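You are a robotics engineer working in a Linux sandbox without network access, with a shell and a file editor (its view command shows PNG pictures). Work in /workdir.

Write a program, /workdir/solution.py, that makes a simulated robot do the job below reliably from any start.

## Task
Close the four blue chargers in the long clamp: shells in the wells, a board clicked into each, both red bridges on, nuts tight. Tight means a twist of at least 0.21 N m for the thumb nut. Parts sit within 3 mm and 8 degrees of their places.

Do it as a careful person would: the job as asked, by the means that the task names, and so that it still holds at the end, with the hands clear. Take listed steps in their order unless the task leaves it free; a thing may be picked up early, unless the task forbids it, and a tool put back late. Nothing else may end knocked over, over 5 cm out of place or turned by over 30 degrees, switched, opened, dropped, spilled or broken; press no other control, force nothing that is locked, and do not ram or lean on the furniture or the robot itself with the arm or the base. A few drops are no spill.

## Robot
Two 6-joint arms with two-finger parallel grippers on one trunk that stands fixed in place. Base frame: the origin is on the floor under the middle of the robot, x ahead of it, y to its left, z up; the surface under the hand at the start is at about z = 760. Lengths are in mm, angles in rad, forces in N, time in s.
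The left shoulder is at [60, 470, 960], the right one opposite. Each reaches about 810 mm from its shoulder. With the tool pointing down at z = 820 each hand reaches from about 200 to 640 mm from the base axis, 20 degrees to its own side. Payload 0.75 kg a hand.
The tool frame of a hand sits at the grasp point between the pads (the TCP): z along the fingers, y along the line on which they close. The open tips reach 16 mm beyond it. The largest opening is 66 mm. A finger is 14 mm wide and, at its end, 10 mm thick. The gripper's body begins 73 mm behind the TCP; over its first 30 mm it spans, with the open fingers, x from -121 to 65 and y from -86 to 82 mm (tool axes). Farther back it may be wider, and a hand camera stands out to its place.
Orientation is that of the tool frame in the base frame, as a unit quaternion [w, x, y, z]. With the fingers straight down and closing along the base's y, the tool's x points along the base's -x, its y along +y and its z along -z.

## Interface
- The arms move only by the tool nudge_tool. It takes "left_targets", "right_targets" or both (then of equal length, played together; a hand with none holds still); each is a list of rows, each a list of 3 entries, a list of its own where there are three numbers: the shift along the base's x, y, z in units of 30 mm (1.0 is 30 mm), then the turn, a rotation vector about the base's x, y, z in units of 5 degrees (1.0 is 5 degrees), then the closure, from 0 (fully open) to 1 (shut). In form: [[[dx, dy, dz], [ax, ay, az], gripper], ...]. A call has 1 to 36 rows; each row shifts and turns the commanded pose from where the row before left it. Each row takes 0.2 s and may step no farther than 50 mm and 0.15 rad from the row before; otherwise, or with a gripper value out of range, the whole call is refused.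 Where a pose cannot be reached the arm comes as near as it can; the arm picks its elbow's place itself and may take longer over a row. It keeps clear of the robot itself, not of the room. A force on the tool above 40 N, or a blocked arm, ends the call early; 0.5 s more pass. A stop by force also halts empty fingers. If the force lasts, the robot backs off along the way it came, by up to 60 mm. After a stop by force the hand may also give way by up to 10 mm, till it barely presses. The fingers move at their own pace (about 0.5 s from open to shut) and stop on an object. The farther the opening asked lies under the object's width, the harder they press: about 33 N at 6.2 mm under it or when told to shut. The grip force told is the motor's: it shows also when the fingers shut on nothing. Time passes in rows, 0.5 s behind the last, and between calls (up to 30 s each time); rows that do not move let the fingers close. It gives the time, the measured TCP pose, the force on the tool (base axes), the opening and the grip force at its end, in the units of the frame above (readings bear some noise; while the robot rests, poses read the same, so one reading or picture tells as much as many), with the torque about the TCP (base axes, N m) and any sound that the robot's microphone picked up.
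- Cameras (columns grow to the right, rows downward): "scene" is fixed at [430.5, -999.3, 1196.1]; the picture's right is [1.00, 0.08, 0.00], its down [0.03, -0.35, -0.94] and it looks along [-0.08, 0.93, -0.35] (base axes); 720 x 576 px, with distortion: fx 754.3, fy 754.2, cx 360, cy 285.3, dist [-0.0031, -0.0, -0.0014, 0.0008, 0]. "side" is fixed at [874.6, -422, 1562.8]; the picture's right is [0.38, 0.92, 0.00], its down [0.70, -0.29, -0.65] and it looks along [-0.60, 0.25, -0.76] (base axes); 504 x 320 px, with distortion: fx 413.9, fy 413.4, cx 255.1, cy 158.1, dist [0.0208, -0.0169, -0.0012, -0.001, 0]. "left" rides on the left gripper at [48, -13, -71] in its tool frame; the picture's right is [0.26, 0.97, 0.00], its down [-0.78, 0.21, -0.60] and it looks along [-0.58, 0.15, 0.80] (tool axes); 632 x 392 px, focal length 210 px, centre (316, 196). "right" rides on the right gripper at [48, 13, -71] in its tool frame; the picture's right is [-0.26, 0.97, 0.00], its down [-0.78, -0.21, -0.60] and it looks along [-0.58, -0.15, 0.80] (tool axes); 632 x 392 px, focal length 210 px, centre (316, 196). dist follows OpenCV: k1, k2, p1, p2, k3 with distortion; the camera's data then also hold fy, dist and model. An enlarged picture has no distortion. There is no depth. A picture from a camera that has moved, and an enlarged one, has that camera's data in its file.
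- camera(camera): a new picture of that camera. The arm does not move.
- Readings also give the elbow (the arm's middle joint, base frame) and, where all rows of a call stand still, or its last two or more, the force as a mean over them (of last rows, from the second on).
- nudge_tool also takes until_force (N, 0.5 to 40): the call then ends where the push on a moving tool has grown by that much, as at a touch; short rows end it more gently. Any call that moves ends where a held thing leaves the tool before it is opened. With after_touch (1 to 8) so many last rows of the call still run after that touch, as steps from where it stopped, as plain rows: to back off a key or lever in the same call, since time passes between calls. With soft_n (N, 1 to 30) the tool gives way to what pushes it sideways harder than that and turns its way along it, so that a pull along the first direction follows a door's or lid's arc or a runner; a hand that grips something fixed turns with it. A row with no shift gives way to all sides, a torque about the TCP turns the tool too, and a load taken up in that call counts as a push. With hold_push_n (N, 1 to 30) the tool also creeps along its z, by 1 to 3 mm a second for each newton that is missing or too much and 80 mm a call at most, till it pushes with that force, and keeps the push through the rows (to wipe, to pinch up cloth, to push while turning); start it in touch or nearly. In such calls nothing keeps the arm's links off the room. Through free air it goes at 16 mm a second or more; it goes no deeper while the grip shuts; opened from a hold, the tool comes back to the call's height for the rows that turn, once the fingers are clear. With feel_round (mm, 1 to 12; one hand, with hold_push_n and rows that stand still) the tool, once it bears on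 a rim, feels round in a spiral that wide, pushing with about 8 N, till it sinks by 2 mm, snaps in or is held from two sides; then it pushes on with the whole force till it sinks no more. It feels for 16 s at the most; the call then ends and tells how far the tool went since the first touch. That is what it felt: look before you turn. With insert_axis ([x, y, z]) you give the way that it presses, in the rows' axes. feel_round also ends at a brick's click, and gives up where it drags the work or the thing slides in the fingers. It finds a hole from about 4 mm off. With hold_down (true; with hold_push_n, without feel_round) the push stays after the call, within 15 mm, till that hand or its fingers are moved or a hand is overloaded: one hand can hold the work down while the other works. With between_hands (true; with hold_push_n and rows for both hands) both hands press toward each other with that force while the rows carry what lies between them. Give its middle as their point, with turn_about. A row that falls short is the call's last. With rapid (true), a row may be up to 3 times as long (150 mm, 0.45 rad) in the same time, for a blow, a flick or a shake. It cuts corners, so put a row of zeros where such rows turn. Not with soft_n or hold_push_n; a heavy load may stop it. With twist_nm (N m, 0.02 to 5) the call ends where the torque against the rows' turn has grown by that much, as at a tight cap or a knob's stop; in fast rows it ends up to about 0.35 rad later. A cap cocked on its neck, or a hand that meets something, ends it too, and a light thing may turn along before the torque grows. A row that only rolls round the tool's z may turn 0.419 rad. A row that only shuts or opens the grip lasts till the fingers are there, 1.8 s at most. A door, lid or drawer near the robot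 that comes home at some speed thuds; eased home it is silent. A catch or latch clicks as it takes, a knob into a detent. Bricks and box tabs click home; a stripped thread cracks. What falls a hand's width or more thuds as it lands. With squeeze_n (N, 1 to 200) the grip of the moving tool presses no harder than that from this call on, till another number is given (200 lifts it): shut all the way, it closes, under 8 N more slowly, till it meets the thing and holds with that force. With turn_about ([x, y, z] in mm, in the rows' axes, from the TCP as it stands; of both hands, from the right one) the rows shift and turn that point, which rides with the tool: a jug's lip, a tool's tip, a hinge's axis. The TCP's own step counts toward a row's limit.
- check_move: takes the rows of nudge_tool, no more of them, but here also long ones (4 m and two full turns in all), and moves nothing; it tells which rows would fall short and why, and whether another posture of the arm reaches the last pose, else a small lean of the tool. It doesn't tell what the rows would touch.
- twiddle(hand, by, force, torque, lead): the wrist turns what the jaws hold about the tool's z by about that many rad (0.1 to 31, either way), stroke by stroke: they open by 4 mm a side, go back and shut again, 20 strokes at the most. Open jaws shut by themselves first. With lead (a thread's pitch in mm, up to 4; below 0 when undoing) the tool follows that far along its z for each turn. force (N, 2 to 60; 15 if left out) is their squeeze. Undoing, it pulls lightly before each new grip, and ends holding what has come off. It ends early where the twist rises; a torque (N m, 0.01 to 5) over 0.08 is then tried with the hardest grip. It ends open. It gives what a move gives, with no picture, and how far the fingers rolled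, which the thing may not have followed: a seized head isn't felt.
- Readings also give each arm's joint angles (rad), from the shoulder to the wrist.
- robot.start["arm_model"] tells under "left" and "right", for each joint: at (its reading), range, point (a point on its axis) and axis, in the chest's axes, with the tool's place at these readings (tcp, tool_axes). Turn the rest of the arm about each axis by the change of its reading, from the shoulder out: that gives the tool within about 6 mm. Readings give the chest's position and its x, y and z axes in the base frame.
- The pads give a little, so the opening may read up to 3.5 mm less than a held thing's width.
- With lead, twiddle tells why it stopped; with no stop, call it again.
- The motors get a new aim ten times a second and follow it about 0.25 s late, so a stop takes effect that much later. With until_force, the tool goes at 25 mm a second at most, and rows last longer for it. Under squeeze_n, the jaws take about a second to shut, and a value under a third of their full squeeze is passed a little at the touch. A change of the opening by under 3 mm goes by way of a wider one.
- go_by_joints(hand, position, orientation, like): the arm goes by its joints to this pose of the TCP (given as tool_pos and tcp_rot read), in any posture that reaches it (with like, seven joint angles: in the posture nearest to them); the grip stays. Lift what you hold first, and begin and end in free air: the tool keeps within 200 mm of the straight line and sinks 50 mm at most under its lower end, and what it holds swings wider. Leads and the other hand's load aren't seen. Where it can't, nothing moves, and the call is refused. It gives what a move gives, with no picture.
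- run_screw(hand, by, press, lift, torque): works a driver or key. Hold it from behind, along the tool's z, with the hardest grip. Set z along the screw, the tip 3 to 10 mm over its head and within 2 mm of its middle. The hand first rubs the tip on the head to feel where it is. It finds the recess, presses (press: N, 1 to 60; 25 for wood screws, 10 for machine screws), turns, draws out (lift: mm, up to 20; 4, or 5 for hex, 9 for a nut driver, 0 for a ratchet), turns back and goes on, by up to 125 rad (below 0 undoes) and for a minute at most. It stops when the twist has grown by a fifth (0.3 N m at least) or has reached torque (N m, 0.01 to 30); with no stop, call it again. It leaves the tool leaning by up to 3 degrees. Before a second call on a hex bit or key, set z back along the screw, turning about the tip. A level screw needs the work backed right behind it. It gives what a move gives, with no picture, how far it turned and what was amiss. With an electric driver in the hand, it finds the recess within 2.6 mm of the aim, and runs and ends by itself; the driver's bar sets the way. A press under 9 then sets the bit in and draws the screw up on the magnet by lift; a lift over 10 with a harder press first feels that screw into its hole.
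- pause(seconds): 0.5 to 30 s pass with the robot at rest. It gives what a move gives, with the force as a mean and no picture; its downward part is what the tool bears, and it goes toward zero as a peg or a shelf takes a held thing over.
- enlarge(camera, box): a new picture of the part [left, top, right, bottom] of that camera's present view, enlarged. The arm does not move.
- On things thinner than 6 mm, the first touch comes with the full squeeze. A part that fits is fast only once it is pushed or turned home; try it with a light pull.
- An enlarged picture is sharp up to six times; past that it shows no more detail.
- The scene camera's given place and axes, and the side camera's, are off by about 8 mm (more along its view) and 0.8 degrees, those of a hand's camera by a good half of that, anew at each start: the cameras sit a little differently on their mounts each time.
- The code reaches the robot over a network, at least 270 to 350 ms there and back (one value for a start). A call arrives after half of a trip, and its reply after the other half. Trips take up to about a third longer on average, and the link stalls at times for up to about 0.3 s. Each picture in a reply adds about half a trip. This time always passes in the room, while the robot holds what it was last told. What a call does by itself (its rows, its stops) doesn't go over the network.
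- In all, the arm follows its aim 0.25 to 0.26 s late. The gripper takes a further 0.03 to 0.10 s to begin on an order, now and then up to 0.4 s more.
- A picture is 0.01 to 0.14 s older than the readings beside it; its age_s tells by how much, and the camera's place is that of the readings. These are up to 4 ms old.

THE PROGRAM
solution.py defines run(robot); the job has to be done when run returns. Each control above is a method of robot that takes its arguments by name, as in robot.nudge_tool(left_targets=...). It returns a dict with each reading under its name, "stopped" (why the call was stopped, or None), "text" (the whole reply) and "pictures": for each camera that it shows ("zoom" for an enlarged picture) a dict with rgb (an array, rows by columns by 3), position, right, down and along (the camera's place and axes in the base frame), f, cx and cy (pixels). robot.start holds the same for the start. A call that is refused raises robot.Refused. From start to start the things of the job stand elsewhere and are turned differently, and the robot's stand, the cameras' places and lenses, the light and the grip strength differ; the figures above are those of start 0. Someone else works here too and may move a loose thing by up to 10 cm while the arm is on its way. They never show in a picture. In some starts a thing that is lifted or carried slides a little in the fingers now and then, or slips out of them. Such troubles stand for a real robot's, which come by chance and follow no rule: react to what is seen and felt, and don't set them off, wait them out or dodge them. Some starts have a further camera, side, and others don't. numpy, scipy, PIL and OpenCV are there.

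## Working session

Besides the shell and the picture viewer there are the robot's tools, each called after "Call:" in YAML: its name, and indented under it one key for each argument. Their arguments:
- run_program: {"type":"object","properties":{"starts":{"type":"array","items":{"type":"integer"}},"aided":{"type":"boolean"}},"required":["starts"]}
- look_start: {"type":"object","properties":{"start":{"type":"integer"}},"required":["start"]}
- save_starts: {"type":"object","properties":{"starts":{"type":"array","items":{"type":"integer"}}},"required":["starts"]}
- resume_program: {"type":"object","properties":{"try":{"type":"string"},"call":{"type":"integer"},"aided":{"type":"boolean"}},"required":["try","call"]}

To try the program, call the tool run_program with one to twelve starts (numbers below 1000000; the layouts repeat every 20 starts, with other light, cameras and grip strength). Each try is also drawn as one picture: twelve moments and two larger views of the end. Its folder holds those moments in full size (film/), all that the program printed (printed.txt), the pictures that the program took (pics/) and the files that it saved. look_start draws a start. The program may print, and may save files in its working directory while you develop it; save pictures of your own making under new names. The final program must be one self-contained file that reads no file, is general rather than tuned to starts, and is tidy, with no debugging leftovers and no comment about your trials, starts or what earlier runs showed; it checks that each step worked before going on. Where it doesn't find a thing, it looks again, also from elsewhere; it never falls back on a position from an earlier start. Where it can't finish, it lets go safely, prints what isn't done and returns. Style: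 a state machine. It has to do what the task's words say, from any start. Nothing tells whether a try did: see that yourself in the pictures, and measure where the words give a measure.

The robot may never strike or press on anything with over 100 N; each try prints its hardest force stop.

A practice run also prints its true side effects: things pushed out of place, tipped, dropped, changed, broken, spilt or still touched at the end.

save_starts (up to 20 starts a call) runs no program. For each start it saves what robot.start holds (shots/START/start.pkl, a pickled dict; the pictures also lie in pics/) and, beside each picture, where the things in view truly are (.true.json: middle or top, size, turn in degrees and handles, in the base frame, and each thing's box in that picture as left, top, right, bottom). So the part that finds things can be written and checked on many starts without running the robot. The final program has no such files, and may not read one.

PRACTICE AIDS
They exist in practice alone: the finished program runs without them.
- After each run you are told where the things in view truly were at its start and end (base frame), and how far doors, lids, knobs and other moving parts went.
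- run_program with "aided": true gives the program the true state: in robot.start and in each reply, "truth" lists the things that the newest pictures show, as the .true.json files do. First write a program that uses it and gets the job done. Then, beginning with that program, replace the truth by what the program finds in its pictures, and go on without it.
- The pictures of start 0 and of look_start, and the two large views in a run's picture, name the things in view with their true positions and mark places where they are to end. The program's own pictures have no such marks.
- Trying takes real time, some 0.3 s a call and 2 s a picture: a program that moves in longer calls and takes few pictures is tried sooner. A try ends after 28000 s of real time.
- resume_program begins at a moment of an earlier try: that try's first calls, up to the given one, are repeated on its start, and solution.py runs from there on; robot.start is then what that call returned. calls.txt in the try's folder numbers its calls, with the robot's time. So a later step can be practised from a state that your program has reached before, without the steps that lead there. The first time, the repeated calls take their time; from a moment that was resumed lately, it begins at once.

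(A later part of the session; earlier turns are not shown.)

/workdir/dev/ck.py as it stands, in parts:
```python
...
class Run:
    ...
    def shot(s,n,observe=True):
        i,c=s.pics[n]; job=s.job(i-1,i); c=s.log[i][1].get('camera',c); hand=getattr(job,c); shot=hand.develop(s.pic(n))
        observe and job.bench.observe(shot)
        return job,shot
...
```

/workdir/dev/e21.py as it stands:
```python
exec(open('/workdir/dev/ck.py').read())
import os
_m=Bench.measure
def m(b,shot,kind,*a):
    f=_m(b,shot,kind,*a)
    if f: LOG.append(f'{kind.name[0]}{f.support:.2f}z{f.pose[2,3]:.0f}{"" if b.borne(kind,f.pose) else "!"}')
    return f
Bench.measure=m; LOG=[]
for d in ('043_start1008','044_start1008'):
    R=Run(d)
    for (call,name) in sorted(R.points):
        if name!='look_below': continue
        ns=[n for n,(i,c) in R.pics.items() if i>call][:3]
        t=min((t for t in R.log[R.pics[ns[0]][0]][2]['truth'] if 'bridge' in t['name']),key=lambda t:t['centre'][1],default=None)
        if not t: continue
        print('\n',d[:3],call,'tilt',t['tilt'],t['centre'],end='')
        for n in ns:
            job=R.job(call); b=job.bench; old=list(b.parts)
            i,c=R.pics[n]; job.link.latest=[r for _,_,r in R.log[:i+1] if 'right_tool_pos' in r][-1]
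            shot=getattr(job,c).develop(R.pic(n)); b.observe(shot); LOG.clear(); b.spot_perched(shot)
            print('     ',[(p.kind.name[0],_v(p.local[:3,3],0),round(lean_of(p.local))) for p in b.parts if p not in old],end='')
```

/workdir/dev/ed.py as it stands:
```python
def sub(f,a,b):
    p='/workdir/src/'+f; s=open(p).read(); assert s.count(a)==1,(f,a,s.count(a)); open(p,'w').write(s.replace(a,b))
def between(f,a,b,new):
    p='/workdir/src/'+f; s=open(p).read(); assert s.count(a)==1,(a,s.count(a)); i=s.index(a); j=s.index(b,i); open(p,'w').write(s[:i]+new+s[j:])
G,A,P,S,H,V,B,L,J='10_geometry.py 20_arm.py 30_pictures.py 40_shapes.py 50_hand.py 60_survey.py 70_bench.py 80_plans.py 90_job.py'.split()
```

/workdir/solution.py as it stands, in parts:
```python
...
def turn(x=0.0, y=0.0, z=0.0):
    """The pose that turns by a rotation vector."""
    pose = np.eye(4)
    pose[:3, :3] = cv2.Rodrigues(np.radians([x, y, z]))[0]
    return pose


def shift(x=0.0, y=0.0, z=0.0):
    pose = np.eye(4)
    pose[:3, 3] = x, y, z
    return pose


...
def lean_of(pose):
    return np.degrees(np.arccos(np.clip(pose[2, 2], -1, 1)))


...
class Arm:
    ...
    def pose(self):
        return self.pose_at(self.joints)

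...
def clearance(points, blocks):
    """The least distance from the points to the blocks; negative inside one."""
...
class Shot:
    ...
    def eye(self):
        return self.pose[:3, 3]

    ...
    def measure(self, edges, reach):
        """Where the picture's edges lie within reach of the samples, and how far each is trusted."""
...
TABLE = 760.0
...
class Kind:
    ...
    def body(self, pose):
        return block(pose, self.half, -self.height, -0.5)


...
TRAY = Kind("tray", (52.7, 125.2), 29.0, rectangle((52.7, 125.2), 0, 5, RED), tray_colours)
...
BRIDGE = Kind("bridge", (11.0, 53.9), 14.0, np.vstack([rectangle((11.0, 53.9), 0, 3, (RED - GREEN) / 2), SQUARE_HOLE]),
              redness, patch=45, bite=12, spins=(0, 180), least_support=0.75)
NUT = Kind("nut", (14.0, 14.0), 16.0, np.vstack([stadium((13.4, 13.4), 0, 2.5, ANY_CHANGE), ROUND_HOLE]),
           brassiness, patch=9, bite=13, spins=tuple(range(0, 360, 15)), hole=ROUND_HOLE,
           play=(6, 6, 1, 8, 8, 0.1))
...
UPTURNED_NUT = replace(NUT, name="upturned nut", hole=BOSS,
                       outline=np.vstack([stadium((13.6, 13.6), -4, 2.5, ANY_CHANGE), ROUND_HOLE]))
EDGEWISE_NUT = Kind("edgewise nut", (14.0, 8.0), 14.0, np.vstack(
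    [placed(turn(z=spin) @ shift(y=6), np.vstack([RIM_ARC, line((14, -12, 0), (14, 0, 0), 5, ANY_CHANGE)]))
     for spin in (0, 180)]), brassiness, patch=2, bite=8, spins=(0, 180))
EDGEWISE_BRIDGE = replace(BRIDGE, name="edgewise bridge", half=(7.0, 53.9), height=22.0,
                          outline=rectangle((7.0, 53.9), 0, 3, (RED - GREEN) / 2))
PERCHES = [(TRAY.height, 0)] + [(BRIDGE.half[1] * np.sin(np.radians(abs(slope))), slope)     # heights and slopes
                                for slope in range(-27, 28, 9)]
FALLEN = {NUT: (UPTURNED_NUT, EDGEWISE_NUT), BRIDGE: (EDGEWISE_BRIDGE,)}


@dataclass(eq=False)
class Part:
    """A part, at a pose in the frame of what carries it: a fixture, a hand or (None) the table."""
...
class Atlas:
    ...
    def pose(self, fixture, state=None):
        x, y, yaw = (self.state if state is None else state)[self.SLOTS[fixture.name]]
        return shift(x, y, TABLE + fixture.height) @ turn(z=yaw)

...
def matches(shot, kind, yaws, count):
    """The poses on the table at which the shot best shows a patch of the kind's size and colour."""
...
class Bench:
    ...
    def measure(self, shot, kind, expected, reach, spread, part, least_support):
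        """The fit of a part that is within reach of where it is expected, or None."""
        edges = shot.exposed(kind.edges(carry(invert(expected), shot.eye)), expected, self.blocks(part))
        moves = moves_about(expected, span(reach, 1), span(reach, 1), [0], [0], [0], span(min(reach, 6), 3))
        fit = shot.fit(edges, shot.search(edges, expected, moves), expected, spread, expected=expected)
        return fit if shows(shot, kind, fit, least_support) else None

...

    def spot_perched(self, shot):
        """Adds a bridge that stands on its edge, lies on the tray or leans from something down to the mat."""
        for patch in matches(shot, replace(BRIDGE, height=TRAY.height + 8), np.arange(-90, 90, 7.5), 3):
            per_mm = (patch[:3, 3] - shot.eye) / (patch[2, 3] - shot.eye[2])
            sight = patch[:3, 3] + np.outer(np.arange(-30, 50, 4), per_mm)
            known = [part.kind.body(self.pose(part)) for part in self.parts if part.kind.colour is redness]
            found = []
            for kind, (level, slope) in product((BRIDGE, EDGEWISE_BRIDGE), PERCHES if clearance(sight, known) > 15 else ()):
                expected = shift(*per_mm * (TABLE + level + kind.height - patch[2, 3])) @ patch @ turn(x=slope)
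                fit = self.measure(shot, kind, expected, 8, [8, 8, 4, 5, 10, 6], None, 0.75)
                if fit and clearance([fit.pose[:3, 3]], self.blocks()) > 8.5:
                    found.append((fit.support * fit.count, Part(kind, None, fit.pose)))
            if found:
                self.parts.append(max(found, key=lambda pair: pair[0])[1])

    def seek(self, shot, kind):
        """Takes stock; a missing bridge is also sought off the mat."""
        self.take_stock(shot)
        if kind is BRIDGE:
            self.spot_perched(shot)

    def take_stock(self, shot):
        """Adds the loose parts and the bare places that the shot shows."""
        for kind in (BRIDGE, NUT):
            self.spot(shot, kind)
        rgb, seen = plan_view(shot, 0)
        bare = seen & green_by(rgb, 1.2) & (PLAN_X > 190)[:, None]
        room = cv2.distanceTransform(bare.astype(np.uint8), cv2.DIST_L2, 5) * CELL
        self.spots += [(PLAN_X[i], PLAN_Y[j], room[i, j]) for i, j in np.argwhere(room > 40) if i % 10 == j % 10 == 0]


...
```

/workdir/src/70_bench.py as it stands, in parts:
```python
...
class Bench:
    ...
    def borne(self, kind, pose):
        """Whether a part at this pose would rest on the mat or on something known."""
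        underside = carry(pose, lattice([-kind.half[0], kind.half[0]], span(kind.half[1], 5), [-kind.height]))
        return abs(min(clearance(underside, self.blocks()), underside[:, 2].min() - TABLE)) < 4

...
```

```bash
cd /workdir; cd dev; cat > /tmp/e.py <<'EOF'
from ed import *
between(B,"    def spot_perched","    def seek",'''    def perch(self, shot, patch):
        """The bridge that best explains a red patch, along the line of sight; in doubt it lies low and level."""
        per_mm = (patch[:3, 3] - shot.eye) / (patch[2, 3] - shot.eye[2])
        known = [part.kind.body(self.pose(part)) for part in self.parts if part.kind in (BRIDGE, EDGEWISE_BRIDGE)]
        if clearance(patch[:3, 3] + np.outer(np.arange(-30, 50, 4), per_mm), known) < 15:
            return None
        merits = {}
        for kind, (level, slope) in product((BRIDGE, EDGEWISE_BRIDGE), PERCHES):
            expected = shift(*per_mm * (TABLE + level + kind.height - patch[2, 3])) @ patch @ turn(x=slope)
            fit = self.measure(shot, kind, expected, 8, [8, 8, 4, 5, 10, 6], None, 0.75)
            if fit and self.borne(kind, fit.pose):
                merits[Part(kind, None, fit.pose)] = fit.support - (level + lean_of(fit.pose)) / 500
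        return max(merits, key=merits.get, default=None)

''')
between(B,"    def seek","    def take_stock",'''    def seek(self, shot, kind):
        """Takes stock; a missing bridge may also stand on its edge, lie on the tray or lean on something."""
        self.take_stock(shot)
        if kind is BRIDGE:
            for patch in matches(shot, replace(BRIDGE, height=TRAY.height + 8), np.arange(-90, 90, 7.5), 3):
                if part := self.perch(shot, patch):
                    self.parts.append(part)

''')
sub(S,'''PERCHES = [(TRAY.height, 0)] + [(BRIDGE.half[1] * np.sin(np.radians(abs(slope))), slope)     # heights and slopes
                                for slope in range(-27, 28, 9)]
FALLEN = {NUT: (UPTURNED_NUT, EDGEWISE_NUT), BRIDGE: (EDGEWISE_BRIDGE,)}
''','''FALLEN = {NUT: (UPTURNED_NUT, EDGEWISE_NUT), BRIDGE: (EDGEWISE_BRIDGE,)}

# The height and slope of a bridge that lies on the tray, or has one end on the mat.
PERCHES = [(TRAY.height, 0)] + [(BRIDGE.half[1] * np.sin(np.radians(abs(slope))), slope) for slope in range(-27, 28, 9)]
''')
EOF
PYTHONPATH=. python3 /tmp/e.py; cd ..; sed -i 's/LOG.clear(); b.spot_perched(shot)/LOG.clear(); b.seek(shot,BRIDGE)/' dev/e21.py; python3 dev/e21.py | tr -d "'" | sed 's/  */ /g' | cut -c1-150 | tail -16; cat src/*.py > solution.py; python3 -m py_compile solution.py; awk 'length>122 {print FNR": "length}' solution.py; diff old/final_041.py solution.py
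```

```text
 043 636 tilt 0 [322.0, -11.0, 796.0] [(b, (327 -12 803), 1)] [(b, (327 -12 803), 1)] [(b, (327 -12 804), 1)]
 044 405 tilt 0 [361.0, -47.0, 796.0] [(b, (366 -48 803), 1)] [(b, (366 -48 804), 6)] [(b, (367 -48 806), 4)]
 044 430 tilt 90 [388.0, -110.0, 771.0] [(b, (394 -110 774), 0)] [(e, (391 -113 784), 6)] [(e, (392 -112 783), 7)]
 044 462 tilt 128 [393.0, -116.0, 773.0] [] [(b, (398 -114 794), 12)] [(b, (397 -117 792), 11)]
 044 557 tilt 0 [309.0, -477.0, 767.0] [(b, (313 -479 775), 0)] [(b, (313 -479 775), 0)] [(b, (313 -479 775), 0)]
 044 581 tilt 0 [342.0, -79.0, 796.0] [(b, (350 -81 804), 2)] [(b, (346 -80 803), 1)] [(b, (346 -81 802), 1)]
 044 610 tilt 90 [376.0, -122.0, 771.0] [(e, (382 -127 782), 4)] [(e, (381 -127 783), 6)] [(e, (380 -125 783), 3)]
 044 669 tilt 180 [307.0, -477.0, 767.0] [(b, (311 -479 775), 0)] [(b, (311 -479 775), 0)] [(b, (311 -479 775), 0)]
 044 695 tilt 90 [331.0, -228.0, 771.0] [(e, (336 -229 784), 6)] [(b, (334 -226 774), 0)] [(e, (335 -229 783), 3)]
 044 767 tilt 180 [310.0, -479.0, 767.0] [(b, (314 -480 775), 0)] [(b, (314 -480 775), 0)] [(b, (315 -481 775), 0)]
 044 790 tilt 16 [396.0, -117.0, 770.0] [(b, (399 -118 776), 1)] [(b, (399 -118 776), 0)] [(b, (399 -118 775), 10)]
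 044 825 tilt 0 [343.0, -63.0, 796.0] [(b, (346 -66 804), 4)] [(b, (346 -66 804), 5)] [(b, (346 -66 804), 7)]
 044 849 tilt 32 [367.0, -83.0, 790.0] [(b, (374 -87 792), 24)] [(b, (374 -87 791), 25)] [(b, (374 -88 774), 0)]
 044 880 tilt 30 [353.0, -113.0, 794.0] [(b, (361 -118 796), 29)] [(b, (360 -117 797), 29)] [(b, (357 -116 798), 25)]
 044 909 tilt 0 [397.0, -21.0, 767.0] [(b, (401 -23 775), 1)] [(b, (402 -24 775), 0)] [(b, (402 -24 775), 0)]
 044 933 tilt 0 [363.0, -214.0, 7.0] [] [] []
252: 127
630: 124
685: 123
1559: 127
1571: 126
76a77,81
> def at_rest(pose):
>     """A measured pose, set upright unless it clearly leans."""
>     return pose if lean_of(pose) > 10 else upright(pose)
> 
> 
652a658,660
> # The height and slope of a bridge that lies on the tray, or has one end on the mat.
> PERCHES = [(TRAY.height, 0)] + [(BRIDGE.half[1] * np.sin(np.radians(abs(slope))), slope) for slope in range(-27, 28, 9)]
> 
995c1003
<         """The pose of a part that is within reach of where it is expected, or None."""
---
>         """The fit of a part that is within reach of where it is expected, or None."""
999c1007
<         return fit.pose if shows(shot, kind, fit, least_support) else None
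---
>         return fit if shows(shot, kind, fit, least_support) else None
1003,1006c1011,1013
<         pose = self.measure(shot, part.kind, self.pose(part), reach, spread, part, part.kind.least_support)
<         if pose is not None:
<             self.place(part, part.carrier, pose)
<         return pose is not None
---
>         if fit := self.measure(shot, part.kind, self.pose(part), reach, spread, part, part.kind.least_support):
>             self.place(part, part.carrier, fit.pose)
>         return bool(fit)
1010c1017
<         return self.measure(shot, UPTURNED_NUT, self.pose(nut), 10, NUT.play, nut, 0.75) is not None
---
>         return bool(self.measure(shot, UPTURNED_NUT, self.pose(nut), 10, NUT.play, nut, 0.75))
1032c1039
<                 if self.measure(shot, kind, self.pose(pocket), 2, [1, 1, 0.5, 0.5, 0.5, 2], None, 0.7) is not None:
---
>                 if self.measure(shot, kind, self.pose(pocket), 2, [1, 1, 0.5, 0.5, 0.5, 2], None, 0.7):
1050,1052c1057,1086
<                 pose = self.measure(shot, kind, patch @ turn(z=guess), 8, spread, None, least_support)
<                 if pose is not None and self.on_mat(shot, kind, pose):
<                     self.parts.append(Part(kind, None, pose))
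---
>                 fit = self.measure(shot, kind, patch @ turn(z=guess), 8, spread, None, least_support)
>                 if fit and self.on_mat(shot, kind, fit.pose):
>                     self.parts.append(Part(kind, None, fit.pose))
> 
>     def borne(self, kind, pose):
>         """Whether a part at this pose would rest on the mat or on something known."""
>         underside = carry(pose, lattice([-kind.half[0], kind.half[0]], span(kind.half[1], 5), [-kind.height]))
>         return abs(min(clearance(underside, self.blocks()), underside[:, 2].min() - TABLE)) < 4
> 
>     def perch(self, shot, patch):
>         """The bridge that best explains a red patch, along the line of sight; in doubt it lies low and level."""
>         per_mm = (patch[:3, 3] - shot.eye) / (patch[2, 3] - shot.eye[2])
>         known = [part.kind.body(self.pose(part)) for part in self.parts if part.kind in (BRIDGE, EDGEWISE_BRIDGE)]
>         if clearance(patch[:3, 3] + np.outer(np.arange(-30, 50, 4), per_mm), known) < 15:
>             return None
>         merits = {}
>         for kind, (level, slope) in product((BRIDGE, EDGEWISE_BRIDGE), PERCHES):
>             expected = shift(*per_mm * (TABLE + level + kind.height - patch[2, 3])) @ patch @ turn(x=slope)
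>             fit = self.measure(shot, kind, expected, 8, [8, 8, 4, 5, 10, 6], None, 0.75)
>             if fit and self.borne(kind, fit.pose):
>                 merits[Part(kind, None, fit.pose)] = fit.support - (level + lean_of(fit.pose)) / 500
>         return max(merits, key=merits.get, default=None)
> 
>     def seek(self, shot, kind):
>         """Takes stock; a missing bridge may also stand on its edge, lie on the tray or lean on something."""
>         self.take_stock(shot)
>         if kind is BRIDGE:
>             for patch in matches(shot, replace(BRIDGE, height=TRAY.height + 8), np.arange(-90, 90, 7.5), 3):
>                 if part := self.perch(shot, patch):
>                     self.parts.append(part)
1331c1365
<                 self.bench.take_stock(shot)
---
>                 self.bench.seek(shot, seat.kind)
1342,1344c1376,1379
<             self.bench.take_stock(shot)
<             for kind in FALLEN.get(self.open_seats[0].kind, ()):
<                 self.bench.spot(shot, kind, within=160)
---
>             self.bench.seek(shot, self.open_seats[0].kind)
>             if self.open_seats[0].kind is NUT:
>                 for kind in FALLEN[NUT]:
>                     self.bench.spot(shot, kind, within=160)
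1354c1389
<         self.travel(shift(z=part.kind.bite + 26) @ upright(expected) @ spin @ grip)
---
>         self.travel(shift(z=part.kind.bite + 26) @ at_rest(expected) @ spin @ grip)
1365c1400
<             self.bench.take_stock(shot)
---
>             self.bench.seek(shot, self.open_seats[0].kind)
1373c1408
<         goal = upright(pose) @ spin @ grip
---
>         goal = at_rest(pose) @ spin @ grip
```

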